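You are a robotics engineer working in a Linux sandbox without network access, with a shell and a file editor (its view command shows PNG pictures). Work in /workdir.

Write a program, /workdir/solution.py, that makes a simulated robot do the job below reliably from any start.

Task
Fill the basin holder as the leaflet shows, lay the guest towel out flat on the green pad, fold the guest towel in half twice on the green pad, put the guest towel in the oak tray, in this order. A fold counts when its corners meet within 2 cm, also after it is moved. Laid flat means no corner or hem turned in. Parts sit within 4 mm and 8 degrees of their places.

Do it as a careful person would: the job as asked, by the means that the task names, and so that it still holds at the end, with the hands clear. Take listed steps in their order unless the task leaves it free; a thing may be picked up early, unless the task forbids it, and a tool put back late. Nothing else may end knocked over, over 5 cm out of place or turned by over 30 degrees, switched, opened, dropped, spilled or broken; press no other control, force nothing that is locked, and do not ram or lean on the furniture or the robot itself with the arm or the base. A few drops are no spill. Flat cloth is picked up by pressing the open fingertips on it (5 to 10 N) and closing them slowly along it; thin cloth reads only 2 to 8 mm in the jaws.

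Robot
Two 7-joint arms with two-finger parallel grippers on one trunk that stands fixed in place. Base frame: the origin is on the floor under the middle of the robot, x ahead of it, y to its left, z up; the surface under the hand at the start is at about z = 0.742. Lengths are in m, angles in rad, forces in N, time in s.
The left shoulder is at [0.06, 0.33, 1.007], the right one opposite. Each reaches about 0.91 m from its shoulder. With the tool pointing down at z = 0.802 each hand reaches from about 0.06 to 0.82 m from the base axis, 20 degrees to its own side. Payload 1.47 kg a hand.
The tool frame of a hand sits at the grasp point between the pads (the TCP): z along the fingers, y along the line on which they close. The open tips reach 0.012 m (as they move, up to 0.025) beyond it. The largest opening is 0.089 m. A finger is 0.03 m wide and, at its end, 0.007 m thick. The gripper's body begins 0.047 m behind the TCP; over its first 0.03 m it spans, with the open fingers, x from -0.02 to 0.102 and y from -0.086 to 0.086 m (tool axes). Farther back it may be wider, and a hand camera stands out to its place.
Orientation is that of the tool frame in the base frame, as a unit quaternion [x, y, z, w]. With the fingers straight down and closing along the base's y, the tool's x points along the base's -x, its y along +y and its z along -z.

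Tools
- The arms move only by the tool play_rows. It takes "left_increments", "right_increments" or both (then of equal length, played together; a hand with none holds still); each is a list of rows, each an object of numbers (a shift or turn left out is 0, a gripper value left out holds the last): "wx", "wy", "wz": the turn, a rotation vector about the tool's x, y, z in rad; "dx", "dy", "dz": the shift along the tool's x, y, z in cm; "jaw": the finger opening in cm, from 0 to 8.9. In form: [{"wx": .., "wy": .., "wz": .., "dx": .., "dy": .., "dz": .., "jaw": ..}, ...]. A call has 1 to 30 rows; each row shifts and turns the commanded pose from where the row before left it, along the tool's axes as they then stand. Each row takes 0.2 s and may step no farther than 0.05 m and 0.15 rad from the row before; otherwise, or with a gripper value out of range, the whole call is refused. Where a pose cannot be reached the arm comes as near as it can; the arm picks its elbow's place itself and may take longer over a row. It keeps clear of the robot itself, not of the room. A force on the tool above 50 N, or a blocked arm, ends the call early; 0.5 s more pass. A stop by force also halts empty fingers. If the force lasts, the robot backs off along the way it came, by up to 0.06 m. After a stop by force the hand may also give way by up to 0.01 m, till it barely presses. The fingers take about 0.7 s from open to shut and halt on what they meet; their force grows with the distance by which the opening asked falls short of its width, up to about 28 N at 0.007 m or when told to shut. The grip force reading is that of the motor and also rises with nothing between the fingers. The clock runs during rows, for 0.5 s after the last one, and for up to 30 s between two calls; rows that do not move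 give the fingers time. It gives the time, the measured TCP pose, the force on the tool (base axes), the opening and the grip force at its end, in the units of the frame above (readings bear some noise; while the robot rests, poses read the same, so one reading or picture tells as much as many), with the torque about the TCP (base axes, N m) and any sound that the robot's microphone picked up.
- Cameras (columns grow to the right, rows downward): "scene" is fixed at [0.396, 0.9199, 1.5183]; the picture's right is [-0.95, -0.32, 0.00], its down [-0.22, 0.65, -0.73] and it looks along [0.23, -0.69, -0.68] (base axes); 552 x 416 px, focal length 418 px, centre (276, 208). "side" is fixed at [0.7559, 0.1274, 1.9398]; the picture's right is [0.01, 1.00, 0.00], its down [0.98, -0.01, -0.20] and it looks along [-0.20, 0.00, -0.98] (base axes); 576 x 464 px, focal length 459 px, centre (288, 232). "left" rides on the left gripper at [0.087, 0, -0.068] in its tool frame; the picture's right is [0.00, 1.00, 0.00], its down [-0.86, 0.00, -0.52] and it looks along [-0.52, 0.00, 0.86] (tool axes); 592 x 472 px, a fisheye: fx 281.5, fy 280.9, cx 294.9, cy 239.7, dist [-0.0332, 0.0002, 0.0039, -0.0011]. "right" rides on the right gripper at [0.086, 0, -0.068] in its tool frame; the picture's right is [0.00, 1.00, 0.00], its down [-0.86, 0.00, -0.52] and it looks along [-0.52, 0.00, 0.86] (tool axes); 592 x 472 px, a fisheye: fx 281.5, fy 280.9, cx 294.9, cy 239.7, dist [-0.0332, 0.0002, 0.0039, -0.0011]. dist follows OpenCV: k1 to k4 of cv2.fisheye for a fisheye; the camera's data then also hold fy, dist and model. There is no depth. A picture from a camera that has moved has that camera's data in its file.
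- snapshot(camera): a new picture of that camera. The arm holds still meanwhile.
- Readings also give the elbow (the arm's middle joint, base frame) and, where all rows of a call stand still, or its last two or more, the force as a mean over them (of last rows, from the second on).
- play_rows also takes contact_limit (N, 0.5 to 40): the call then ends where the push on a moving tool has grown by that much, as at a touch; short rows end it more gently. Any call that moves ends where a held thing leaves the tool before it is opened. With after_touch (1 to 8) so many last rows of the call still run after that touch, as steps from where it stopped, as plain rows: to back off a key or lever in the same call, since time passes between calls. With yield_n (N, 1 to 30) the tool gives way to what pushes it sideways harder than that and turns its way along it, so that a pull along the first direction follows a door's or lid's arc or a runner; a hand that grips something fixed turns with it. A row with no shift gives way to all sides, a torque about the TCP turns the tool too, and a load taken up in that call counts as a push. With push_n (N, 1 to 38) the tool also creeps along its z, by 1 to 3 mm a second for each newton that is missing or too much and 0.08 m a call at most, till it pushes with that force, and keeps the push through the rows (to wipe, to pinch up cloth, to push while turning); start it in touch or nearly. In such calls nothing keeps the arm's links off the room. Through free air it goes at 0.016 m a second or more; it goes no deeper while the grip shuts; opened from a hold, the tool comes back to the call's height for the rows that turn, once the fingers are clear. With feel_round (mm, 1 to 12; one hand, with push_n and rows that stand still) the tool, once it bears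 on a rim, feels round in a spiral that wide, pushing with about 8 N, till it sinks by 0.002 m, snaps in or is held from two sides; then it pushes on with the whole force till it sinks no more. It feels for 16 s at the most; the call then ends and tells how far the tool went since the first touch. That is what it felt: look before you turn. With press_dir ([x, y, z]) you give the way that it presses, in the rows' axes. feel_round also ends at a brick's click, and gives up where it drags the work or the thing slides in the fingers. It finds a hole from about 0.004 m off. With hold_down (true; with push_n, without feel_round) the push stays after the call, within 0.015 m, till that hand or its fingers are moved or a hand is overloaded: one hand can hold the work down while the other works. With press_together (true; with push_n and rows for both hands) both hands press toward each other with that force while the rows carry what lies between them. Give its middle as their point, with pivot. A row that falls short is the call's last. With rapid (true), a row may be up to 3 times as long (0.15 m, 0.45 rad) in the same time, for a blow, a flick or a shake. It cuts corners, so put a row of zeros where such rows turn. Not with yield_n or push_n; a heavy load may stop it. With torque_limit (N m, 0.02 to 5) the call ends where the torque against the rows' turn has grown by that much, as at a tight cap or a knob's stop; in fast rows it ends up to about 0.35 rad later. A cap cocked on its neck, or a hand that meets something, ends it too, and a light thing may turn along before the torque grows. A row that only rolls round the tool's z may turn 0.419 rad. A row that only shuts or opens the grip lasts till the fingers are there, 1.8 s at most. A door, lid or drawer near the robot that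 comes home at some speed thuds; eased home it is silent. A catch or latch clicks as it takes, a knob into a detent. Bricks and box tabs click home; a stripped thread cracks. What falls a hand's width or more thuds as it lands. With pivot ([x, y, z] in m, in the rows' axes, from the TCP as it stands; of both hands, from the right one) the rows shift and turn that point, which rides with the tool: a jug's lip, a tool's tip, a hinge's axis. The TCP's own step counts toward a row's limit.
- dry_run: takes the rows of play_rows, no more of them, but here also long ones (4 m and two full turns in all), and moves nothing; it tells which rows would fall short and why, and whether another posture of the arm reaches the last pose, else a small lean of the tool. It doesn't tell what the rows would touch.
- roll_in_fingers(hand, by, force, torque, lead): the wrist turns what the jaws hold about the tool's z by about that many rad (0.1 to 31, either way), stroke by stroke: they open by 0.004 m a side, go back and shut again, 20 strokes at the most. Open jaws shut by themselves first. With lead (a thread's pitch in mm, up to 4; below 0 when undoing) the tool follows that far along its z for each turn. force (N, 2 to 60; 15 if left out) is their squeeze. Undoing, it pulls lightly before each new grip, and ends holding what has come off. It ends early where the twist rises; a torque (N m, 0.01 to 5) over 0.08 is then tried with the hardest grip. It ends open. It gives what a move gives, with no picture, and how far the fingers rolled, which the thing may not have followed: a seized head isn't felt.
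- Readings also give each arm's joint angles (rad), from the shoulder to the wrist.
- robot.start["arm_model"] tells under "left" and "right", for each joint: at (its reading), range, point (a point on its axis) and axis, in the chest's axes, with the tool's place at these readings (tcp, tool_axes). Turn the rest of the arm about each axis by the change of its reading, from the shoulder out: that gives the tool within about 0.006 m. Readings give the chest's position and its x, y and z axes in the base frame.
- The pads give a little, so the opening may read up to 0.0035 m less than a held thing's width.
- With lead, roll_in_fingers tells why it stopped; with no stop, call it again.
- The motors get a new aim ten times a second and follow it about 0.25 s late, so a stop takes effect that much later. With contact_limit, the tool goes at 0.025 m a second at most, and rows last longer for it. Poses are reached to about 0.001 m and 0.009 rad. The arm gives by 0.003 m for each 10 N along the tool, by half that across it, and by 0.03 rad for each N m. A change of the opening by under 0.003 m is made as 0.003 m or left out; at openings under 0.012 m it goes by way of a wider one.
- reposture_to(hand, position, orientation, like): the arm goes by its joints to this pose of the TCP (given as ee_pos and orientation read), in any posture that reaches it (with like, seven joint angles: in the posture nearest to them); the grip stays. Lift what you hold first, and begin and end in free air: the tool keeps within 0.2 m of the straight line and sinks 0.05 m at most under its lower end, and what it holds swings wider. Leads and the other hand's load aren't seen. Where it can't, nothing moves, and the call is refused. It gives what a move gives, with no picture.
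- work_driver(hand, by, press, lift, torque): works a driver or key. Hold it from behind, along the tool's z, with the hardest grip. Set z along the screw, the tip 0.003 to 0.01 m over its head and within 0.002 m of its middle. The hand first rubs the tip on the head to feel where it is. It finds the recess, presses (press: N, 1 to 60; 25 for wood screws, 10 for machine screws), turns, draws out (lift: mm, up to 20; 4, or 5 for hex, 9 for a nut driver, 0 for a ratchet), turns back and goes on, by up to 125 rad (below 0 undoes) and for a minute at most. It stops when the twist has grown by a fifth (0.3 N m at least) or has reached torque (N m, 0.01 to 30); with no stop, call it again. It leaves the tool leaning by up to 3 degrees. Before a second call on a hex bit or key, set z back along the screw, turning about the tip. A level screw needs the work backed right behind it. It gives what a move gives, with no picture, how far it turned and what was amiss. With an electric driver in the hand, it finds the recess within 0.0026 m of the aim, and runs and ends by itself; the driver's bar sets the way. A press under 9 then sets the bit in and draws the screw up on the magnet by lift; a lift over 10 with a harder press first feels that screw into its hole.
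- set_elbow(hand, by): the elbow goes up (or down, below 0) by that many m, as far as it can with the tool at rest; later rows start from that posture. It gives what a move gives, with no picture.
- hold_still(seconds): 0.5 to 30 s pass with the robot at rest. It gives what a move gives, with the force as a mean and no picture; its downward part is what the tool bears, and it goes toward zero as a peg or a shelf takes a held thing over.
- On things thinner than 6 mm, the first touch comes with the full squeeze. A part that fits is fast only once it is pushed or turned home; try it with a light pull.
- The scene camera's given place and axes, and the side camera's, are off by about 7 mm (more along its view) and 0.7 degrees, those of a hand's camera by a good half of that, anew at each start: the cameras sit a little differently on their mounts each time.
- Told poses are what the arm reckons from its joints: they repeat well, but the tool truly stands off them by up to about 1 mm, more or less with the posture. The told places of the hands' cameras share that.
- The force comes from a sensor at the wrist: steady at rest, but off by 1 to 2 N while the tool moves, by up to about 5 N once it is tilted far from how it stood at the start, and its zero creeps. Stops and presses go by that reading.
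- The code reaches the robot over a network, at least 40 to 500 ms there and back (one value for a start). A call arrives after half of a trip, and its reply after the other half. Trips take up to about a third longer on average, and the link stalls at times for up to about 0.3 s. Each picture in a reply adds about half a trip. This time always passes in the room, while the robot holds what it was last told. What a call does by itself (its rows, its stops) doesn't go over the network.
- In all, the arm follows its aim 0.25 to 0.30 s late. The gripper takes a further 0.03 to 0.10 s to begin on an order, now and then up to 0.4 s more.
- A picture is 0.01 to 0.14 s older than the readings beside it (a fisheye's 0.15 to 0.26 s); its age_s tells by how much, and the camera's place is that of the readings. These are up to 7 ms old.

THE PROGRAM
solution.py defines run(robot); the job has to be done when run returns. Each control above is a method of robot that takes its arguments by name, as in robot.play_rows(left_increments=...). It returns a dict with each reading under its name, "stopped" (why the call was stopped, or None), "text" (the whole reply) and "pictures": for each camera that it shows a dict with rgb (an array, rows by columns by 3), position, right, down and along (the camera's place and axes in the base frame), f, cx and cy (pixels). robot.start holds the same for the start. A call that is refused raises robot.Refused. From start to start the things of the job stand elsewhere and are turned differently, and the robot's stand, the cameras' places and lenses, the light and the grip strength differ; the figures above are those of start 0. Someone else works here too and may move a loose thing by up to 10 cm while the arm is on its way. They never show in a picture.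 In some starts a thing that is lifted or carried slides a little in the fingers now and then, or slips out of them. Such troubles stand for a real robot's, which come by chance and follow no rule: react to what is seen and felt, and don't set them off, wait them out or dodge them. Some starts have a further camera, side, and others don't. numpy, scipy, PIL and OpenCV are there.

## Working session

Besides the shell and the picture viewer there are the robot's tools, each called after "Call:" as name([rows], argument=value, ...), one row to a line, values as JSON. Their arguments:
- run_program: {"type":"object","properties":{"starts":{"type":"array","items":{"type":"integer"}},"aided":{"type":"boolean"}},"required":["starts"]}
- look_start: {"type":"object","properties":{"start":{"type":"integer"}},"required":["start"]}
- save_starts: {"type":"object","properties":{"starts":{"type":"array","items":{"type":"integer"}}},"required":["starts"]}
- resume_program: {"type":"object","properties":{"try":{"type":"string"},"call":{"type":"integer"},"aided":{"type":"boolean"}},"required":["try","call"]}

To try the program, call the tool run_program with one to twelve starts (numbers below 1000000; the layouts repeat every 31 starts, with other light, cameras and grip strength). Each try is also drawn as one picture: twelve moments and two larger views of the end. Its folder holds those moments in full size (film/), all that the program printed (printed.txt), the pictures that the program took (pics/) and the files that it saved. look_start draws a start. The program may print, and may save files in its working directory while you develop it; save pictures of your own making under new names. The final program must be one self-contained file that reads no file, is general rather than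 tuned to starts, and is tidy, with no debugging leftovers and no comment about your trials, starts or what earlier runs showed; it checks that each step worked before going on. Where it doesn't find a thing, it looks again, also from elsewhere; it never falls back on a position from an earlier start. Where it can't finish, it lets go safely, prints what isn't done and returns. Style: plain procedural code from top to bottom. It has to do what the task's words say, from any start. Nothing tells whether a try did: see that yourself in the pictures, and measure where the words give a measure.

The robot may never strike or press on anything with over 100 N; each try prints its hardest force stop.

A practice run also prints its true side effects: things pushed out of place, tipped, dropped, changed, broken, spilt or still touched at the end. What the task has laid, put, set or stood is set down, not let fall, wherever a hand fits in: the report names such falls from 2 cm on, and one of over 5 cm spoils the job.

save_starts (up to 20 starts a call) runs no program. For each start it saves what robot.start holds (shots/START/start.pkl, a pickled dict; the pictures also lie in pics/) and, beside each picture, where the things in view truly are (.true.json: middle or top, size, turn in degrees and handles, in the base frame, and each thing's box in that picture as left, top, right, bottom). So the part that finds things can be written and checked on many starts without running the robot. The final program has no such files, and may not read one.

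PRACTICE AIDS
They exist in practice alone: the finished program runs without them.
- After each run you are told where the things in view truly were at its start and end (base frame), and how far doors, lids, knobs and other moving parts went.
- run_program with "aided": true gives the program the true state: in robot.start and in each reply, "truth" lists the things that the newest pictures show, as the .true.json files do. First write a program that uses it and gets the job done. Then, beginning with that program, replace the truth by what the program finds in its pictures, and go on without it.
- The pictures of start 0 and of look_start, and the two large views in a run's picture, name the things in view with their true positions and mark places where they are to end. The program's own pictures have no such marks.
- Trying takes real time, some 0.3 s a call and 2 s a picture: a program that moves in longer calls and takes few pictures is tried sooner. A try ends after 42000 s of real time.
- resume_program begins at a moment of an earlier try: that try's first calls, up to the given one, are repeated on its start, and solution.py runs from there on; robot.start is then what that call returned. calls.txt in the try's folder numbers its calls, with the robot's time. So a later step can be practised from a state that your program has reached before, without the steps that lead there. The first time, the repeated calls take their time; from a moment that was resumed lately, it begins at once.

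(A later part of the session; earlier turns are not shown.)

```bash
cd /workdir; sed -n 1,360p dev/p4_towel.py
```

```text
# ---------------------------------------------------------------- seeing the towel

def towel_colour(view):
    strength = view["red"] + view["blue"]
    core = ndimage.binary_opening(view["free"] & (strength > 0.72) & (view["blue"] > 0.3), iterations=2)
    return ndimage.binary_propagation(core, mask=view["free"] & (strength > 0.5) & (view["blue"] > 0.2))


def towel_cells(views, z):
    """The cells of the table's map at the height z that are towel in a view and bare in none."""
    cloth, bare = np.zeros(CELLS.shape[:2], bool), np.zeros(CELLS.shape[:2], bool)
    for view in views:
        pixels, mask = project(view, on_z(CELLS, z)), towel_colour(view)
        cloth |= sample(mask, pixels) > 0.5
        bare |= sample(view["free"] & ~mask & (view["light"] > 4.0), pixels) > 0.5
    return ndimage.binary_fill_holes(largest(ndimage.binary_opening(cloth & ~bare, iterations=1)))


def lookout(hand, middle):
    """The pose from which this hand's camera sees the table round middle."""
    return at(middle + [0, SIDE[hand] * 0.21], 0.98), tool(-SIDE[hand] * np.pi / 2, 0.42)


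def survey(hands=HANDS, middle=None, layers=1):
    """Raise the hands given, look at the towel with them, and give its cells."""
    middle = known["spot"] if middle is None else middle
    rise(hands)
    go({hand: [lookout(hand, middle)] for hand in hands}, jaw=WIDE, rest=2)
    cells = towel_cells([look(hand) for hand in hands], PAD_Z + (layers - 0.3) * LAYER)
    dbg_map(cells)  #DBG
    return cells


def outline_of(cells):
    """The outline of these cells, anticlockwise, as points one cell apart."""
    if cells.sum() * CELL ** 2 < 0.005:
        raise Trouble("the towel is not in view")
    line = max(cv2.findContours(cells.astype(np.uint8), cv2.RETR_EXTERNAL, cv2.CHAIN_APPROX_NONE)[0], key=len)[:, 0]
    line = ndimage.gaussian_filter1d(CELLS[line[:, 1], line[:, 0]], 1.2, axis=0, mode="wrap")
    if cv2.contourArea(line.astype(np.float32), oriented=True) < 0:
        line = line[::-1]
    run = np.r_[0, np.cumsum(np.linalg.norm(np.diff(line, axis=0), axis=1))]
    return np.stack([np.interp(np.arange(0, run[-1], CELL), run, line[:, k]) for k in (0, 1)], -1)


def tips_of(cells):
    """The outline's corners: each one's place, its angle, and the ways and straight lengths of its two edges."""
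    line = outline_of(cells)
    forth, back = np.roll(line, -10, 0) - line, np.roll(line, 10, 0) - line
    angles = (bearing(back.T) - bearing(forth.T)) % (2 * np.pi)
    tips = []
    for index in np.flatnonzero((angles < 2.35) & (angles == ndimage.minimum_filter1d(angles, 17, mode="wrap"))):
        tip, feet = {"place": line[index]}, []
        for name, sense in (("forth", 1), ("back", -1)):
            edge = line[(index + sense * np.arange(3, 100)) % len(line)]
            tip[name] = unit(edge[12:20].mean(0) - edge[:6].mean(0))
            off = np.abs((edge - edge[:20].mean(0)) @ across(tip[name])) > 0.004 + 0.25 * CELL * np.arange(len(edge))
            tip[name + "_length"] = CELL * (3 + np.argmax(np.r_[off, True]))
            feet.append(edge[:6].mean(0) @ across(tip[name]) - sense * CELL / 2)
        meeting = np.linalg.lstsq([across(tip["forth"]), across(tip["back"])], feet, rcond=None)[0]
        if np.linalg.norm(meeting - tip["place"]) < 0.01:
            tip["place"] = meeting
        tip["angle"] = (bearing(tip["back"]) - bearing(tip["forth"])) % (2 * np.pi)
        tip["inward"] = heading(bearing(tip["forth"]) + tip["angle"] / 2)
        tips.append(tip)
    return tips


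def squareness(tip):
    """From 0 to 1: how much a tip looks like a corner of the cloth."""
    return np.exp(-((tip["angle"] - np.pi / 2) / 0.5) ** 2) * min(1, min(tip["forth_length"], tip["back_length"]) / 0.05)


def rectangle_of(cells):
    """The middle of the cells' bounding rectangle, the way of its long side (leftward) and its two lengths."""
    middle, size, degrees = cv2.minAreaRect(outline_of(cells).astype(np.float32))
    way = heading(np.radians(degrees + (90 if size[0] < size[1] else 0)))
    return np.array(middle), way * np.sign(way[1]), max(size) + CELL, min(size) + CELL


def corners_of(cells, along):
    """The outline's four corners, by hand and by sense: 1 for the far ones, -1 for the near ones."""
    line = np.r_[outline_of(cells), np.reshape([tip["place"] for tip in tips_of(cells)], (-1, 2))]
    return {(hand, sense): line[np.argmax(line @ (SIDE[hand] * along - sense * across(along)))]
            for hand in HANDS for sense in (1, -1)}


def breadths(cells, way):
    """How broad the cells are across this way, strip by strip, leaving out both ends."""
    run = CELLS[cells] @ way
    inner = np.arange(run.min() + 0.04, run.max() - 0.04, 0.01)
    return np.array([np.maximum(0, 1 - np.abs(run - middle) / 0.012).sum() for middle in inner]) * CELL ** 2 / 0.012


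def lies_flat(cells):
    """Whether the towel has its full length and width everywhere, which no turned corner or hem leaves it."""
    _, along, long, short = rectangle_of(cells)
    if long < TOWEL_LONG - 0.02 or short < TOWEL_SHORT - 0.02:
        return False
    corners = corners_of(cells, along)
    lengths = [np.linalg.norm(corners["left", sense] - corners["right", sense]) for sense in (1, -1)]
    widths = [np.linalg.norm(corners[hand, 1] - corners[hand, -1]) for hand in HANDS]
    dbg("flat?", np.array(lengths), np.array(widths), np.array([breadths(cells, across(along)).min(), breadths(cells, along).min()]), np.array([long, short]))  #DBG
    return (min(*lengths, *breadths(cells, across(along))) > TOWEL_LONG - 0.009
            and min(*widths, *breadths(cells, along)) > TOWEL_SHORT - 0.006)


def share_of(cells):
    """How much of the towel's full area these cells cover."""
    return cells.sum() * CELL ** 2 / (TOWEL_LONG * TOWEL_SHORT)


def on_pad(cells):
    return share_of(cells) > 0.07 and (pad_local(CELLS[cells])[:, 1] > -PAD_HALF[1]).mean() > 0.7


def is_packet(cells):
    _, _, long, short = rectangle_of(cells)
    return long < PACKET + 0.05 and cells.sum() * CELL ** 2 > 0.83 * long * short


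# ---------------------------------------------------------------- handling cloth

PINCH, HEM_PINCH = 0.06, 0.045  # the openings from which cloth is pinched at a tip, and at a hem
INSET = 0.021  # how far from a corner its hem is pinched
SPRING = 0.043  # how far beyond the fingers a pinched hem comes down
PINCHED = 0.0031  # what the jaws read for each layer between them
TIPS = 0.024  # how far the shut fingertips stand beyond the TCP


def holds_cloth(hand):
    return 0.0012 < opening(hand) < 0.04


def off_the_rim(places, width):
    """Whether a pinch from this opening at these places cannot catch the tray's rim."""
    return gap_to(TRAY, known["frames"][TRAY], on_z(places[..., :2], PAD_Z)) > width / 2 + 0.015


def standing(hand, place, axes, width):
    """The pose with the fingertips at this place, or None. Beyond the upright reach it leans, along the pads' faces."""
    sense = np.sign(axes[:2, 0] @ heading(outward(hand, place)))
    for lean in sense * np.arange(0, 0.58, 0.05):
        leant = axes @ spin([0, lean, 0])
        point = place - tip_reach(width) * leant[:, 2] + 0.014 * leant[:, 0] * np.clip(lean / 0.1, -1, 1)
        if in_reach(hand, point, leant):
            lowest = at(point, point[2] - place[2] + PAD_Z + 0.003), leant
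            clear = clearance(placed(lowest, hand_points(width))) > 0.002 and off_the_rim(place, width)
            return (point, leant) if clear else None
    return None


def pinch(poses, width, sweeps):
    """Press the open fingertips down from these poses and shut them slowly, each hand shifting by its sweep meanwhile.

    Tells whether they all hold cloth."""
    go({hand: [(at(point, max(point[2] + 0.02, min(aimed(hand)[2], 0.88))), axes)] for hand, (point, axes) in poses.items()},
       jaw=width, rest=1)
    go({hand: [point + 0.012 * UP, point] for hand, (point, _) in poses.items()}, speed=0.15)
    rows, widths = {}, np.arange(width, 0.001, -0.0036)[1:]
    for hand, (_, axes) in poses.items():
        dx, dy, _ = (100 * axes.T @ at(sweeps[hand], 0) / len(widths)).tolist()
        rows[hand] = [dict(dx=dx + 0.06 * (-1) ** k, dy=dy, jaw=100 * float(now) * (now > 0.012)) for k, now in enumerate(widths)]
    play({hand: [{"dz": 0.0}] * 3 + part + [{"dz": 0.0}] * 2 for hand, part in rows.items()}, push_n=7.0)
    known["aim"].update({hand: pose(hand) for hand in poses})
    dbg_state("shut", list(poses))  #DBG
    move({hand: [aimed(hand, 0.02 * UP)] for hand in poses}, speed=0.1)
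    if not all(holds_cloth(hand) for hand in poses): dbg("MISSED", list(poses))  #DBG
    return all(holds_cloth(hand) for hand in poses)


def top_pose(hand, cells, point, yaw, layers):
    """The pose nearest to a point that has both fingertips on the cloth, or None."""
    places = CELLS[cells & (np.linalg.norm(CELLS - point, axis=-1) < 0.09) & off_the_rim(CELLS, PINCH)]
    if not len(places):
        return None
    feet = np.array([a * heading(yaw) + b * across(heading(yaw))
                     for a in (-0.013, 0, 0.013) for b in (-PINCH / 2 - 0.006, 0, PINCH / 2 + 0.006)])
    misses = (~cells[cell_of(places[:, None] + feet)]).sum(1)
    place = places[np.argmin(0.02 * misses + np.linalg.norm(places - point, axis=1))]
    return standing(hand, at(place, PAD_Z + 0.014 + layers * LAYER), tool(yaw), PINCH)


def hem_pose(hand, point, inward, yaw, width=HEM_PINCH, layers=1):
    """The pose with one fingertip on the pad just outside a hem and the other on the cloth, or None."""
    thickness = layers * (LAYER - 0.0005)
    tilt = np.arcsin(thickness / width)
    place = at(point + inward * (width / 2 * np.cos(tilt) - 0.003), PAD_Z + thickness / 2 + 0.008)
    return standing(hand, place, tool(yaw, tilt, bearing(inward)), width)


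def pinch_hems(grips, width=HEM_PINCH, layers=1):
    """Pinch the hem at each hand's (point, way inward, yaw): the outer finger sweeps it against the inner one.

    Gives how much farther along the hem each hand holds it than asked, as a leaning hand does."""
    poses = {hand: hem_pose(hand, *grip, width, layers) for hand, grip in grips.items()}
    if None in poses.values():
        raise Trouble("a hem of the towel is out of reach")
    if not pinch(poses, width, {hand: grip[1] * width / 2 for hand, grip in grips.items()}):
        raise Trouble("a pinch caught no cloth")
    return {hand: (placed(poses[hand], TIPS * UP)[:2] - point) @ heading(yaw) for hand, (point, _, yaw) in grips.items()}


def pinch_tip(hand, cells, tips):
    """Pinch the first of these tips that the hand can get at, in one way after the other. Gives how far in the hold is."""
    for tip in tips:
        place, inward = tip["place"], tip["inward"]
        yaw = easy_yaw(hand, place, bearing(across(inward)))
        ways = [(hem_pose(hand, place, inward, yaw, PINCH, 1.3), inward * PINCH / 2),
                (top_pose(hand, cells, place, outward(hand, place), 2), np.zeros(2)),
                (hem_pose(hand, place, inward, yaw, PINCH, 2.6), inward * PINCH / 2)]
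        for way, sweep in ways:
            dbg("tip", place, round(tip["angle"], 2), way and way[0], sweep)  #DBG
            if way and pinch({hand: way}, PINCH, {hand: sweep}):
                return 0.01 + np.linalg.norm(way[0][:2] + 0.7 * sweep - place)
    raise Trouble("no tip of the towel could be pinched")


def corner_grip(hand, corner, edge, sense):
    """The grip on the hem that runs from this corner along edge; sense is 1 for a far hem and -1 for a near one."""
    return corner + INSET * edge, -SIDE[hand] * sense * across(edge), bearing(edge)


def carry(ways, **options):
    """A move with the towel in these hands."""
    go(ways, **options)
    if not all(holds_cloth(hand) for hand in ways):
        raise Trouble("the towel slipped out of the fingers")


def both_ends(middle, span):
    return {hand: middle + SIDE[hand] * known["along"] * span / 2 for hand in HANDS}


def draw_taut(most):
    """Draw the hands apart till the cloth between them pulls, up to the span given. Gives the span."""
    along = at(known["along"], 0)
    more = most - (aimed("left") - aimed("right")) @ along
    move({hand: [aimed(hand, SIDE[hand] * along * more / 2)] for hand in HANDS}, speed=0.025, contact_limit=2.5)
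    dbg_state("taut")  #DBG
    if not all(holds_cloth(hand) for hand in HANDS):
        raise Trouble("the towel slipped out of the fingers")
    return (aimed("left") - aimed("right")) @ along


def hang_and_lay(middle, full, yaws, way, z):
    """Hang the towel taut between the hands, which hold it about full apart, and lay it down behind them.

    They move along way and end on both sides of middle, at the height z. Gives how far apart they are."""
    hang = TOWEL_SHORT - SPRING + 0.006
    starts = both_ends(middle - way * (hang + 0.07), full - 0.035)
    carry({hand: [aimed(hand, 0.03 * UP), leaning(hand, at(starts[hand], PAD_Z + TIPS + hang + 0.03), yaws[hand])]
           for hand in HANDS}, speed=0.2, rest=2)
    span = draw_taut(full + 0.015)
    carry({hand: [leaning(hand, at(end - 0.03 * way, z + 0.03), yaws[hand]), leaning(hand, at(end, z), yaws[hand])]
           for hand, end in both_ends(middle, span - 0.003).items()}, speed=0.14)
    dbg_state("laid %.3f of %.3f" % (span, full))  #DBG
    return span


def sweep_off(hands, way):
    """Let go of pinched hems, and brush them out along way."""
    set_jaws(hands, 0.022)
    go({hand: [aimed(hand, at(0.02 * way, 0))] for hand in hands}, jaw=0.06, speed=0.05)
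    move({hand: [aimed(hand, at(0.045 * way, 0)), aimed(hand, at(0.055 * way, 0.04))] for hand in hands}, speed=0.08)


def let_go():
    """Put down on the pad whatever cloth the hands hold, open them and lift them."""
    known["aim"] = {hand: pose(hand) for hand in HANDS}
    high = [hand for hand in HANDS if "spot" in known and holds_cloth(hand) and aimed(hand)[2] > 0.83]
    if high:
        ends = both_ends(known["spot"] - 0.08 * known["far"], 0.28)
        ways = {hand: [leaning(hand, at(ends[hand], 0.815), bearing(known["aim"][hand][1][:, 0]))] for hand in high}
        for hand in set(HANDS) - set(high):
            set_jaws([hand], 0.05)
            rise([hand])
            ways[hand] = [parked(hand)]
        move(ways, speed=0.15)
    set_jaws(HANDS, 0.05)
    rise(HANDS)


def parked(hand):
    """A pose that is out of the other hand's way."""
    return at(pad_point(0, 0) * [0, 1] + [0.45, SIDE[hand] * 0.42], 1.02), tool(-SIDE[hand] * np.pi / 2)


# ---------------------------------------------------------------- laying the towel flat

def inward_yaws():
    return {hand: bearing(-SIDE[hand] * known["along"]) for hand in HANDS}


def lay_long_edge(insets, yaws, sense):
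    """Lay the towel on its spot by the long edge in the hands, which goes to the far side if sense is 1."""
    way = sense * known["far"]
    middle = known["spot"] + way * (TOWEL_SHORT / 2 - SPRING + 0.009) + known["along"] * (insets["right"] - insets["left"]) / 2
    hang_and_lay(middle, TOWEL_LONG - insets["left"] - insets["right"], yaws, way, PAD_Z + TIPS + LAYER + 0.01)
    sweep_off(HANDS, way)


def drape(length):
    """Let the towel hang from the right hand, no longer than length, and lay it on the pad with its tail to the right."""
    top, yaw = PAD_Z + TIPS + length, bearing(known["far"])
    start, end = (known["spot"] + side * known["along"] for side in (-0.16, 0.1))
    stops = at(aimed("right"), top), at(start, top), at(end, max(top - 0.26, 0.82)), at(end, 0.81)
    go({"left": [parked("left")]})
    carry({"right": [leaning("right", stop, yaw) for stop in stops]}, speed=0.2)
    set_jaws(["right"], 0.05)


def pluck(cells):
    """Pinch the top layer of a folded or stray towel, at its loose corner if that can be, and drape it over the pad."""
    middle, along, _, _ = rectangle_of(cells)
    along = along * np.sign(along @ (known["along"] + known["far"]))
    corner = corners_of(cells, along)["left", -1]
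    go({"left": [parked("left")]})
    for place in (corner - 0.025 * (along + across(along)), (corner + middle) / 2, middle, middle - 0.05 * along):
        way = top_pose("right", cells, place, outward("right", place), 6)
        dbg("pluck", place, way and way[0])  #DBG
        if way and pinch({"right": way}, PINCH, {"right": np.zeros(2)}):
            return drape(TOWEL_LONG + 0.05)
    raise Trouble("the towel's top layer could not be pinched")


def shake_out(cells, swappers):
    """Open a heap: hang it by a tip, then by its diagonal, then by a long edge, for which one hand takes a new hold."""
    spot, along, far = known["spot"], known["along"], known["far"]
    diagonal, middle = np.hypot(TOWEL_LONG, TOWEL_SHORT), CELLS[cells].mean(0)
    go({"left": [parked("left")]})
    insets = {"right": pinch_tip("right", cells, sorted(tips_of(cells), key=lambda tip: (
        0.25 * (tip["place"] - middle) @ along + 0.03 * tip["angle"] - np.linalg.norm(tip["place"] - middle) - 0.04 * squareness(tip))))}

    # Hung by any point, the towel's lowest point is a corner; it is drawn out as the tail of a strip.
    yaws = {hand: bearing(far) for hand in HANDS}
    line, top = spot - 0.02 * far, PAD_Z + diagonal - insets["right"] + 0.025
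    carry({"right": [aimed("right", 0.06 * UP), leaning("right", at(line + 0.08 * along, top - 0.1), yaws["right"]),
                     leaning("right", at(line + 0.1 * along, top), yaws["right"])]}, speed=0.2, rest=2)
    carry({"right": [leaning("right", at(line - 0.37 * along, 0.92), yaws["right"])]}, speed=0.17)
    cells = survey(["left"], line - 0.07 * along)
    tail = ((CELLS[cells] - line) @ along).max(initial=-0.17)
    dbg("tail at", round(tail, 3))  #DBG
    if tail < 0.02:  # so short a strip is not held by a corner, but its tail is one
        return drape(tail + 0.49)
    tips = sorted(tips_of(cells), key=lambda tip: -tip["place"] @ along - 0.03 * squareness(tip))
    insets["left"] = pinch_tip("left", cells, tips[:1])

    # Laid down by its diagonal, the towel shows its other two corners. Only the upper one gives an untwisted edge.
    full, swapper = diagonal - insets["right"] - insets["left"] - 0.006, next(swappers)
    middle = spot - 0.11 * far + (0.19 - full / 2) * along
    hang_and_lay(middle, full, yaws, -far, 0.815)
    end, other = aimed(swapper)[:2], aimed(OTHER[swapper])[:2]
    set_jaws([swapper], 0.03)
    cells = survey([swapper], middle + 0.12 * far + 0.05 * SIDE[swapper] * along)
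    tips = [tip for tip in tips_of(cells) if SIDE[swapper] * (tip["place"] - other) @ along > 0.24
            and SIDE[swapper] * (end - tip["place"]) @ along > 0 and (tip["place"] - end) @ far > 0.1]
    if not tips:
        raise Trouble("the towel shows no side corner")
    tip = max(tips, key=lambda tip: tip["place"] @ far + 0.05 * squareness(tip))
```

```bash
cd /workdir; sed -n 360,700p dev/p4_towel.py
```

```text
    tip = max(tips, key=lambda tip: tip["place"] @ far + 0.05 * squareness(tip))
    dbg("side", tip["place"], round(tip["angle"], 2))  #DBG
    grip = corner_grip(swapper, tip["place"], tip["back" if swapper == "left" else "forth"], 1)
    if hem_pose(swapper, *grip):
        insets[swapper], yaws[swapper] = INSET + pinch_hems({swapper: grip})[swapper], inward_yaws()[swapper]
    else:
        insets[swapper] = pinch_tip(swapper, cells, [tip])
    lay_long_edge(insets, yaws, -1)


def long_edge(cells):
    """The grips on the best long edge that has two clean corners, and 1 if it is the far one, else -1; or None."""
    best, best_score = None, 0.3 if share_of(cells) > 0.72 else 0.55
    tips = tips_of(cells)
    for first in tips:
        for second in tips:
            length, way = np.linalg.norm(second["place"] - first["place"]), unit(second["place"] - first["place"])
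            outside = ((CELLS[cells] - first["place"]) @ across(way) < -0.06).mean()
            if not 0.33 < length < TOWEL_LONG + 0.02 or abs(way @ known["along"]) < 0.7 or outside > 0.02:
                continue
            sense = int(np.sign(way @ known["along"]))
            score = np.sqrt(squareness(first) * squareness(second)) * (length / TOWEL_LONG) ** 4
            score *= max(0, min(first["forth"] @ way, -second["back"] @ way)) * (1 if sense > 0 else 0.6)
            hands = HANDS[::-sense]
            grips = {hands[0]: corner_grip(hands[0], first["place"], first["forth"], sense),
                     hands[1]: corner_grip(hands[1], second["place"], second["back"], sense)}
            if score > best_score and all(hem_pose(hand, *grip) for hand, grip in grips.items()):
                best, best_score = (grips, sense), score
    dbg("long edge", round(best_score, 2), best and (best[1], [g[0] for g in best[0].values()]))  #DBG
    return best


def track_tray(view):
    """As track, for the tray in a view where the towel may hide a part of it."""
    return track(TRAY, [dict(view, free=view["free"] & ~ndimage.binary_dilation(towel_colour(view), iterations=3))])


def tray_cells():
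    """Look down into the tray with the right hand, and give the cells of the towel there."""
    rise(["right"])
    go({"right": [leaning("right", at(known["frames"][TRAY][0] - [0.08, 0, 0], 0.98), 0.0, 0.3)]}, jaw=WIDE, rest=2)
    view = look("right")
    track_tray(view)
    cells = towel_cells([view], TRAY_FLOOR + 3.7 * LAYER)
    dbg_map(cells)  #DBG
    return cells


def find_towel():
    """The towel's cells, sought on the pad and in the tray, and then from other places; or None."""
    for shift in ((0, 0), (-0.08, 0.12), (0.05, -0.12)):
        cells = survey(middle=known["spot"] + shift)
        cells = cells if on_pad(cells) else tray_cells()
        if share_of(cells) > 0.07:
            return cells
    return None


def far_grips(cells):
    """The grips on the flat towel's two far corners."""
    corners = corners_of(cells, known["along"])
    return {hand: corner_grip(hand, corners[hand, 1], unit(corners[OTHER[hand], 1] - corners[hand, 1]), 1) for hand in HANDS}


def well_placed(cells):
    """Whether the flat towel lies on the pad, with room for the fingers that are to fold it."""
    x, y = pad_local(CELLS[cells]).T
    dbg("placed?", np.array([x.min(), x.max(), y.min(), y.max(), holder_side()]))  #DBG
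    return (np.abs(x).max() < PAD_HALF[0] + 0.005 and 0.011 - PAD_HALF[1] < y.min() and y.max() < min(PAD_HALF[1], holder_side() - 0.002)
            and all(hem_pose(hand, *grip) for hand, grip in far_grips(cells).items()))


def lay_flat():
    """Bring the towel from any state to lying flat on the pad. Gives its cells."""
    swappers, to_beat = itertools.cycle(HANDS), 0.0
    while known["reply"]["time"] < PATIENCE:
        try:
            cells = find_towel()
            if cells is None:
                break
            share, last, to_beat = share_of(cells), to_beat, 0.0
            if not on_pad(cells) or is_packet(cells):
                pluck(cells)
            elif lies_flat(cells) and well_placed(cells):
                return cells
            elif share > last and long_edge(cells):
                grips, sense = long_edge(cells)
                to_beat = min(share + 0.08, 0.9)
                lay_long_edge({hand: INSET + more for hand, more in pinch_hems(grips).items()}, inward_yaws(), -sense)
            else:
                dbg("shake", round(share, 2))  #DBG
                shake_out(cells, swappers)
        except Trouble as trouble:
            print("Trying again, as", trouble)
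            dbg("TROUBLE", trouble)  #DBG
            let_go()
    raise Trouble("the towel was not found" if known["reply"]["time"] < PATIENCE else "the time for the towel has run out")


# ---------------------------------------------------------------- folding

# The second fold and the way to the tray push the inner layers out at the open end and in from the hems, and shift
# the top layer the other way. So the first fold leaves the upper layer a little short at the right end and a little
# over the hems, and the second one goes a little far and keeps a little back from the hems.
SHORTFALL = {"left": -0.0055, "right": 0.01}
OVERHANG = {"left": 0.0055, "right": 0.0075}
OVERREACH, SETBACK = 0.005, 0.0025
FINE = 0.0005  # the grid on which the folded towel's corners are measured


def fold_over(holds, way, yaws, layers, apexes):
    """Bring pinched hems over these apexes to these holds, and let them down there."""
    z = PAD_Z + TIPS + 2 * layers * LAYER
    carry({hand: [leaning(hand, apexes[hand], yaws[hand]), leaning(hand, at(hold - 0.025 * way, z + 0.025), yaws[hand]),
                  leaning(hand, at(hold, z + 0.01), yaws[hand])] for hand, hold in holds.items()}, speed=0.12)
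    dbg_state("over", list(holds))  #DBG
    sweep_off(list(holds), way)


def check_size(cells, length, width, slack):
    """Make sure that the folded towel is no bigger than it should be, nor much smaller."""
    _, _, long, short = rectangle_of(cells)
    if not (-0.02 < long - length < slack and -0.012 < short - width < 0.011):
        raise Trouble("the folded towel measures %.3f by %.3f m" % (long, short))


def fold_lengthwise(cells):
    """Fold the flat towel's far edge onto its near edge.

    Gives the strip's cells, and how much farther its upper layer stands over the lower one at the right end than at the left."""
    corners, more = corners_of(cells, known["along"]), pinch_hems(far_grips(cells))
    along = unit(corners["left", -1] - corners["right", -1])
    holds = {hand: corners[hand, -1] - SIDE[hand] * (INSET + more[hand] + SHORTFALL[hand]) * along
             + (OVERHANG[hand] - SPRING) * across(along) for hand in HANDS}
    apexes = {hand: at((aimed(hand)[:2] + hold) / 2, PAD_Z + TIPS + 0.005 + np.linalg.norm(aimed(hand)[:2] - hold) / 2)
              for hand, hold in holds.items()}
    fold_over(holds, across(along), {hand: bearing(-SIDE[hand] * along) for hand in HANDS}, 1, apexes)
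    strip = survey(layers=2)
    dbg_fold("fold1", strip)  #DBG
    check_size(strip, TOWEL_LONG, STRIP, 0.02)
    left, right = ((end_of(strip, hand, rectangle_of(strip)[1])[0] - end_of(cells, hand, along)[0]) @ across(along) for hand in HANDS)
    return strip, right - left


def end_of(cells, hand, along):
    """At this hand's end of a folded towel: the corner where the hems meet, and the way from there along the end."""
    line = outline_of(cells)
    run, side = SIDE[hand] * line @ along, -line @ across(along)
    near = run > run.max() - 0.07
    low, high = side[near].min(), side[near].max()
    end = line[near & (side > low + 0.015) & (side < high - 0.025)]
    hem = line[near & (run < run.max() - 0.025) & (side < (low + high) / 2)]
    if len(end) < 10 or len(hem) < 5:
        raise Trouble("the towel's end is not seen")
    slope, offset = np.polyfit(-end @ across(along), end @ along, 1)
    low = np.median(-hem @ across(along))
    return (offset + slope * low) * along - low * across(along), unit(slope * along - across(along))


def edge_end(contrast, row):
    """Follow a level edge from this row of the first column. Gives the row and the column where it ends."""
    seen = []
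    for column in range(contrast.shape[1]):
        if column % 2:
            row = np.clip(row + np.argmax(contrast[row - 1:row + 2, column]) - 1, 1, len(contrast) - 2)
        seen.append(contrast[row, column])
        if column > 10 and max(seen[-3:]) < 0.45 * np.median(seen[-30:]):
            break
    return row, column - 2


def ledge(view, corner, along, floor):
    """How far lower layers stand out beyond the top one, where a view from above shows them shaded by it; else 0."""
    inward, places = np.mgrid[0.008:0.024:FINE, -0.05:0.03:FINE]
    pixels = project(view, on_z(corner + places[..., None] * along - inward[..., None] * across(along), floor + 3.7 * LAYER))
    light, blue = (ndimage.gaussian_filter(sample(view[name], pixels), (3, 1)) for name in ("light", "blue"))
    ends = np.argmax(blue < (np.median(blue[:, :30]) + np.median(blue[:, -10:])) / 2, axis=1)
    shade = np.mean([np.interp(end - np.arange(4, 66), np.arange(len(row)), row) for row, end in zip(light, ends)], axis=0)
    steps = shade[6:] - shade[:-6]
    return (10 + np.argmax(steps)) * FINE * (steps.max() > 0.09)


def stagger(low, high, corner, along, floor):
    """How far apart the folded towel's corners lie, from a low and a high view of its hems."""
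    heights, places = np.mgrid[0.05:-0.015:-FINE, -0.085:0.03:FINE]
    pixels = project(low, on_z(corner + places[..., None] * along, floor + heights))
    light, blue = (ndimage.gaussian_filter(sample(low[name], pixels), (1, 2)) for name in ("light", "blue"))
    bare, full = np.median(blue[:, -10:]), np.median(blue[:50, :50])
    cloth = np.clip((blue - bare) / max(full - bare, 0.1), 0, 1)
    mask, ends = largest(cloth > 0.5), []
    for image, which in ((light, 0), (cloth, -1)):  # the top layer's side is darker than its top
        contrast = np.pad((image[:-6] - image[6:]) * mask[:-6], ((3, 3), (0, 0)))
        first = contrast[:, :12].mean(1)
        edges = np.flatnonzero((first > 0.33) & (first == ndimage.maximum_filter1d(first, 7)))
        if not len(edges):
            raise Trouble("the folded towel's hems are not seen")
        ends.append((edges[which], *edge_end(contrast, edges[which])))
    (top_first, top_row, top_end), (bottom_first, bottom_row, bottom_end) = FINE * np.array(ends)
    if bottom_first - top_first < 2 * LAYER:
        raise Trouble("the folded towel does not show all its layers")
    if bottom_row - top_row > 5.4 * LAYER:
        raise Trouble("a turned corner props the folded towel open")
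    mask[:max(0, ends[0][0] - 6)] = False
    column = np.flatnonzero(mask.sum(0) > 2).max()
    tip_row, tip_end = FINE * np.flatnonzero(mask[:, column]).mean(), FINE * column

    # The longest layer is an inner one. A corner that stands back from the hems appears higher than it is.
    eye = camera_pose(low)[0] - at(corner, floor + 2 * LAYER)
    slant = eye[:2] @ across(along) / eye[2]
    top = max(tip_end - top_end + 0.001, ledge(high, corner, along, floor)), max(0, LAYER - (tip_row - top_row)) * slant
    bottom = tip_end - bottom_end + 0.002, max(0, bottom_row - tip_row - 2.1 * LAYER) * slant
    between = top[0] - bottom[0], (bottom_row - top_row - 3.5 * LAYER) * slant * 0.75
    known["parts"] = top, bottom, between  #DBG
    return np.linalg.norm([top, bottom, between], axis=1).max()


def check_corners(cells, along, floor, most):
    """Look at the twice folded towel's four corners from the side, and make sure that they meet within most."""
    corner, _ = end_of(cells, "left", along)
    axes = tool(bearing(across(along)), 0.6, bearing(-across(along)))
    point = at(corner + 0.05 * (across(along) - along), floor + 0.093)
    rise(["right"])
    go({"left": [parked("left")], "right": [(point + 0.09 * UP, axes)]}, jaw=WIDE)
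    views = []
    for stop in (point, point + 0.09 * UP):
        go({"right": [stop]}, speed=0.12, rest=3)
        views.append(look("right"))
    apart = stagger(*views, corner, along, floor)
    dbg("== stagger", 1000 * np.array(known["parts"]).ravel())  #DBG
    if apart > most:
        raise Trouble("the folded towel's corners are %.3f m apart" % apart)


def fold_across(cells, skew):
    """Fold the strip's right end onto its left end, after drawing that end clear of the holder. Gives the new cells."""
    along, from_corner = rectangle_of(cells)[1], 0.06
    corner, edge = end_of(cells, "right", along)
    pinch_hems({"right": (corner + from_corner * edge, across(edge), bearing(edge))}, 0.05, 2)
    height = TOWEL_LONG / 2 - 0.02
    top = aimed("right")[:2] - along * max(0, known["spot"][1] - 0.04)
    carry({"right": [(at(top, PAD_Z + TIPS + height), tool(bearing(-across(along))))]}, speed=0.1)
    cells = survey(["left"], top + 0.25 * along, 2)
    corner, edge = end_of(cells, "left", along)
    dbg("tail", corner, edge, top)  #DBG
    along = unit(corner + from_corner * edge - top)
    hold = corner + (from_corner + SETBACK - skew) * edge + (OVERREACH - SPRING) * along
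    go({"left": [parked("left")]})
    fold_over({"right": hold}, along, {"right": bearing(edge)}, 2, {"right": at(hold - 0.18 * along, PAD_Z + TIPS + height - 0.01)})
    cells = survey(layers=4)
    dbg_fold("fold2", cells)  #DBG
    check_size(cells, PACKET, STRIP, 0.018)
    return cells


# ---------------------------------------------------------------- the tray

def find_tray():
    """Look for the tray to the right of the pad, from more and more places."""
    views = []
    for x, y, yaw in ((-0.04, -0.42, 1.57), (-0.1, -0.36, 0.0), (0.0, -0.5, 0.8), (-0.12, -0.28, -0.8)):
        rise(["right"])
        go({"right": [leaning("right", at(pad_point(x, y), 1.0), yaw, 0.2)]}, rest=2)
        views.append(look("right"))
        frame = locate(TRAY, views, cells_near(pad_point(0, -0.42), 0.36)) if len(views) > 1 else None
        if frame:
            return note(TRAY, frame)
    raise Trouble("the tray was not found")


def take_up(cells, width, from_corner):
    """Pinch all four layers of the folded towel at its open end, and hang it from the right hand."""
    for _ in range(4):
        along = rectangle_of(cells)[1]
        corner, edge = end_of(cells, "left", along)
        point, axes = corner + from_corner * edge + 0.004 * along, tool(bearing(edge))
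        go({"left": [parked("left")], "right": [(at(point - 0.035 * along, 0.92), axes)]})
        pinch_hems({"right": (point, -across(edge), bearing(edge))}, width, 4)
        if opening("right") > 3.5 * PINCHED:
            start = known["aim"]["right"]
            carry({"right": [(start[0] + at(-0.08 * along, 0.1), axes)]}, speed=0.15, rest=2)
            dbg_state("lifted", ["right"])  #DBG
            if opening("right") > 3.3 * PINCHED:
                return carry({"right": [start[0] + at(-0.1 * along, 0.2)]}, speed=0.15)
            go({"right": [start]}, speed=0.1)
        dbg("== SOME LAYERS", opening("right"))  #DBG
        set_jaws(["right"], 0.05)
        cells = survey(layers=4)
        dbg_fold("again", cells)  #DBG
        check_size(cells, PACKET, STRIP, 0.018)
    raise Trouble("the fingers hold only some of the towel's layers")


def put_in_tray(cells):
    """Take the folded towel by its open end, hang it over the tray and lay it in there. Gives its cells and its way."""
    width, from_corner = 0.078, 0.055
    find_tray()
    take_up(cells, width, from_corner)
    for _ in range(3):
        middle, axes = known["frames"][TRAY]
        way = axes[:2, 0] * np.sign(axes[0, 0])
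        hold = middle[:2] + way * (PACKET / 2 - width + 0.012) + across(way) * (STRIP / 2 - from_corner - 0.013)
        yaw = bearing(-across(way))
        carry({"right": [leaning("right", at(hold - 0.18 * way, TRAY_FLOOR + TIPS + 0.19), yaw)]}, speed=0.15, rest=3)
        moved = track_tray(look("right"))
        if moved is not None and moved < 0.015:
            break
    else:
        raise Trouble("the tray is not where it was")
    z = TRAY_FLOOR + TIPS + 4 * LAYER
    carry({"right": [leaning("right", at(hold - 0.03 * way, z + 0.035), yaw), leaning("right", at(hold, z + 0.008), yaw)]}, speed=0.12)
    dbg_state("laid", ["right"])  #DBG
    set_jaws(["right"], 0.03)
    go({"right": [aimed("right", at(0.026 * way, 0))]}, jaw=0.085, speed=0.05)
    go({"right": [aimed("right", 0.06 * UP)]}, speed=0.1)

    cells = tray_cells()
    dbg_fold("tray", cells)  #DBG
    check_size(cells, PACKET, STRIP, 0.018)
    if gap_to(TRAY, known["frames"][TRAY], on_z(CELLS[cells], TRAY_FLOOR)).min() < -0.001:
        raise Trouble("the towel lies on the tray's rim")
    along = rectangle_of(cells)[1]
    return cells, along * np.sign(along @ way)


def choose_spot():
    """Where on the pad the towel is to lie: well within reach."""
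    known["along"], known["far"] = pad_axes()[:, 1], pad_axes()[:, 0]
    known["spot"] = pad_point(np.clip(0.567 - known["pad"][0], -0.07, 0.03), -0.005)
```

```bash
cd /workdir; cat dev/t_soap.py; cat dev/t_mc2.py; cat dev/t_mc.py; cat dev/e13.py; cat dev/build.sh; ls runs | tail -14
```

```text
from ov import *
run='029_start14'; setup(14,run); sn=snaps(run); K=S.known
ns=sorted(n for n in sn if n>36)
def stock(n): return [restore(sn[k]) for k in ns[ns.index(n)-2:ns.index(n)+1]]
for n in eval(sys.argv[1]):
    V=stock(n); K.pop('table',None); S.map_table(V); K['frames'].pop(S.SOAP,None)
    t=[t for k in ns if k<=n for t in sn[k]['truth'] if t['name']==S.SOAP][-1]
    c=np.array(t['centre'][:2]); print(n,t['centre'],t['yaw'])
    R=[S.verified(S.SOAP,V,S.fallen(S.SOAP,c,np.radians(t['yaw'])+k*np.pi/2)) for k in range(4)]
    print('  truth merits',[round(m,2) for f,m in R],[round(float(S.shows_tint(S.SOAP,V,f)),2) for f,m in R],'single',[round(max(S.verified(S.SOAP,[v],f)[1] for f,m in R),2) for v in V])
    cells=S.cells_near(S.pad_point(0.03,0.36),0.43)
    print('  spots',[(xy.round(3).tolist(),round(y,2)) for xy,y in S.spots(S.SOAP,V,cells,.018*.7,[.0225,.025],4)])
    f=max(R,key=lambda r:r[1])[0]
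    for z in(.01,.03,.043):
        px=S.project(V[0],S.placed(f,[[(-.009,y,z) for y in(-.018,0,.018)]])); print('  z',z,S.sample(V[0]['red'],px).round(2),S.sample(V[0]['blue'],px).round(2),S.sample(V[0]['light'],px).round(2))
    px=S.project(V[0],np.array([[S.at(c+d,.742) for d in([.05,0],[0,-.05],[-.05,-.02])]])); print('  pad',S.sample(V[0]['red'],px).round(2),S.sample(V[0]['blue'],px).round(2),S.sample(V[0]['light'],px).round(2))
# play the unblocking policy kinematically on the blocked scenes
from t_mc import *
log=[]
def take_part(n,goal,**w): log.append(n.split()[-1][:4]+('~' if S.lies(goal) else '')); K['frames'][n]=goal
def slide(sh): S.holder_grip(); f=K['frames'][S.HOLDER]; K['slid']=True; S.note(S.HOLDER,(f[0]+S.at(sh,0),f[1])); log.append('slide%d'%np.degrees(S.bearing(sh)))
S.take_part=take_part; S.set_down=lambda *a:None; S.slide_holder=slide
ok=0; seeds=eval(sys.argv[1])
for seed in seeds:
    name=scene(seed); log.clear(); res='loop'; t=time.time()
    if not name: continue
    try:
        for _ in range(8):
            if not S.lies(K['frames'][name]) and S.plan_move(name,S.seat_of(name)): res='OK'; ok+=1; break
            S.move_aside(name)
    except S.Trouble as e: res=str(e)
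    print(seed,name,log,res,round(time.time()-t,1),flush=True)
print(ok,len(seeds))
# Monte Carlo: a part has fallen near its way; can the planner get at it?
import sys,time,types,pickle; sys.path.insert(0,'/workdir/dev')
from common import *
np.set_printoptions(precision=3,suppress=True,linewidth=200)
S=types.ModuleType('S')
src=''.join(open(f'/workdir/dev/{n}.py').read() for n in('p0_head','p1_motion','p2_camera','p3_see','p3_holder','p4_towel'))
exec(compile('\n'.join(l for l in src.split('\n') if '#DBG' not in l),'S','exec'),S.__dict__)
K=S.known
def body(name,f):
    t,w,h=S.THINGS[name]['size']
    if name==S.SOAP: P=[(a*t/2,b*w/2,z) for a in(-1,1) for b in np.linspace(-1,1,6) for z in np.linspace(0,h,6)]
    else: P=np.concatenate([S.ring(t/2,z,np.arange(12)*np.pi/6)[0] for z in np.linspace(0,h,9)])
    return S.placed(f,P)
def scene(seed,stand=False):
    rng=np.random.default_rng(seed); s=seed%31; T=truth(s)
    class R: pass
    R.start=start(s); S.wake(R)
    if any(n not in T for n in S.PARTS+[S.HOLDER,'green pad']): return None
    K['pad']=np.r_[T['green pad']['top'][:2],0]
    k=rng.integers(5); name=S.PARTS[k]; K['seated']=S.PARTS[:k]
    S.note(S.HOLDER,S.upright(np.array(T[S.HOLDER]['centre'][:2]),np.radians(T[S.HOLDER]['yaw'])))
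    for n in S.PARTS[k+1:]: K['frames'][n]=S.upright(np.array(T[n]['centre'][:2]),np.radians(T[n]['yaw']))
    x,y=np.moveaxis(S.pad_local(S.CELLS),-1,0)
    K['table']=(x>-.245)&(x<.3)&(y<.63); K['bare']=K['table']&(y>.12)
    a,b=np.array(T[name]['centre'][:2]),S.seat_of(name)[0][:2]
    for _ in range(100):
        p=a+(b-a)*rng.random()**2*.7; yaw=rng.random()*2*np.pi
        mk=(lambda p:S.upright(p,yaw)) if stand else (lambda p:S.fallen(name,p,yaw))
        if S.clearance(body(name,mk(p)))<0: continue
        d=rng.normal(size=2)*(.015 if stand else .035); f=mk(p)
        for t in np.linspace(0,1,40):
            if S.clearance(body(name,mk(p+t*d)))<0.0005: break
            f=mk(p+t*d)
        if K['table'][S.cell_of(body(name,f))].all(): K['frames'][name]=f; return name
def has_way(name):
    f=K['frames'][name]
    if S.lies(f):
        moves=[(S.upright(xy,S.outward('left',xy)),{}) for xy in S.free_places(name,.62)[:4]]+[(S.fallen(name,xy,S.outward('left',xy)+t),{}) for xy in S.free_places(name)[:3] for t in(1.8,-1.8)]
    else:
        moves=[(S.seat_of(name),{})]+[(S.upright(xy,S.outward('left',xy)),dict(tips=t,narrow=n)) for t in(0,1) for n in(0,1) for xy in S.free_places(name)[:3]]
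    return any(S.plan_move(name,g,**w) for g,w in moves)
if __name__=='__main__':
    stand=len(sys.argv)>3; n=0; bad=[]
    for seed in range(int(sys.argv[1]),int(sys.argv[2])):
        name=scene(seed,stand)
        if not name: continue
        n+=1
        if has_way(name): continue
        F=dict(K['frames']); cure=[]
        for o in F:
            if o==name or o in K['seated']: continue
            K['frames']={k:v for k,v in F.items() if k!=o and not(o==S.HOLDER and k in K['seated'])}
            if o==S.HOLDER: K['frames'][o]=(F[o][0]+[0,0,-1],F[o][1])
            if has_way(name): cure.append(o.split()[-1][:4])
        K['frames']=F; bad.append(seed); print(seed,name,F[name][0],round(S.clearance(body(name,F[name]),name),3),cure,flush=True)
    print(n,len(bad),bad)


def lay_spots(name, mode):
    t, w, h = THINGS[name]["size"]; hf = known["frames"][HOLDER]; yaw = bearing(hf[1][:, 0])
    if mode == "holder":
        return [fallen(name, placed(hf, [x, s * (0.036 + w / 2 + g), 0])[:2], yaw + turn)
                for g in (0.024,) for x in (0, -0.04, 0.04, -0.08, 0.08) for s in (1, -1) for turn in (0, np.pi)]
    out = []
    for other in PARTS[PARTS.index(name) + 1:]:
        f = known["frames"][other]
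        for g in (0.02, 0.026, 0.032):
            for a in np.arange(12) * np.pi / 6:
                out += [fallen(name, f[0][:2] + heading(a) * (w / 2 + THINGS[other]["size"][0] / 2 + g), a + turn) for turn in (1.57, -1.57)]
    return out


def choose_lay(name, mode):
    global hand_points
    real, frames = hand_points, dict(known["frames"])
    for lay in lay_spots(name, mode):
        t, w, h = THINGS[name]["size"]
        marks = placed(lay, [(0, y * w / 2, z * h) for y in (-1, 0, 1) for z in (0, .25, .5, .75, 1)])
        if clearance(marks, name) < 0.008 or not known["table"][cell_of(marks)].all() or pad_local(marks)[:, 1].min() < 0.17:
            continue
        if len({level_at(m[:2]) for m in marks}) > 1:
            continue
        hand_points = lambda width: real(width - 0.016 if abs(width - w - 0.02) < 1e-6 else width)
        plan = plan_move(name, frames[name], start=lay)
        hand_points = real
        if plan:
            hf = frames[HOLDER]; shift = 0.02 * np.sign(within(hf, lay[0])[1]) * hf[1][:, 1] * (mode == "holder")
            known["frames"] = dict(frames, **{name: lay})
            try:
                fine = mode != "holder" or clearance(placed(holder_grip(), hand_points(WIDE)) + shift, HOLDER) > 0.003 and min(gap_between(p, HOLDER, shift) for p in PARTS if p != name) > 0.01
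            except Trouble:
                fine = False
            known["frames"][HOLDER] = hf[0] + shift, hf[1]
            known["frames"].update({k: seat_of(k) for k in PARTS[:PARTS.index(name)]})
            blocked = fine and way_aside(name) is None
            known["frames"] = dict(frames); known["push"] = shift
            if blocked:
                return lay, plan
    return None


def lay_down(name, mode):
    track(name, [close_view(*leaning("left", known["frames"][name][0] + 0.05 * UP, outward("left", known["frames"][name][0])))])
    lay, (put, (point, axes), width) = choose_lay(name, mode)
    dbg("LAY", name, mode, lay[0], round(bearing(lay[1][:, 2]), 2))
    go({"left": [hover(point, axes)]}, jaw=width + 0.014, speed=0.15, rest=1)
    go({"left": [point + 0.04 * UP]}, speed=0.1); go({"left": [point]}, contact_limit=6.0)
    set_jaws(["left"], 0.0)
    go({"left": [hover(point, axes, 0.07)]}, speed=0.1)
    go({"left": [hover(*put, 0.07), (put[0] + 0.03 * UP, put[1])]}, speed=0.13, rest=1)
    move({"left": [put[0] - 0.002 * UP]}, speed=0.02, contact_limit=3.0)
    set_jaws(["left"], width + 0.004)
    go({"left": [aimed("left", 0.03 * UP)]}, speed=0.04)
    rise(["left"])
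    known["frames"][name] = lay
    if mode == "holder":
        slide_holder(known["push"][:2])


def run(robot):
    wake(robot)
    _D['truth'].update({t['name']: t for t in robot.start['truth']})
    k, mode = min(SCENES, key=lambda s: np.linalg.norm(np.subtract(s[0], _D['truth'][HOLDER]['centre'][:2])))[1:]
    try:
        views = find_pad()
        go({"right": [parked("right")]})
        views += side_views()
        calibrate(views)
        take_stock([view for view in views if view["hand"] == "left"])
        lay_down(PARTS[k], mode)
        fill_holder()
        dbg("FILLED")
        settle_holder(shift_home, 0.035)
        print("holder done")
    except Trouble as trouble:
        print("Stopping, as", trouble)
        dbg("FAILED", trouble)
    free_the_hand()
#!/bin/bash
# usage: build.sh [final] files...
cd /workdir
if [ "$1" = final ]; then shift; cat dev/p0_head.py "$@" | grep -v '#DBG' > solution.py
else cat dev/p0_head.py dev/dbg.py "$@" > solution.py; fi
python3 -m py_compile solution.py && wc -l solution.py
028_start366
028_start370
029_start0
029_start1
029_start10
029_start11
029_start14
029_start16
029_start18
029_start19
029_start20
029_start26
029_start3
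029_start5
```

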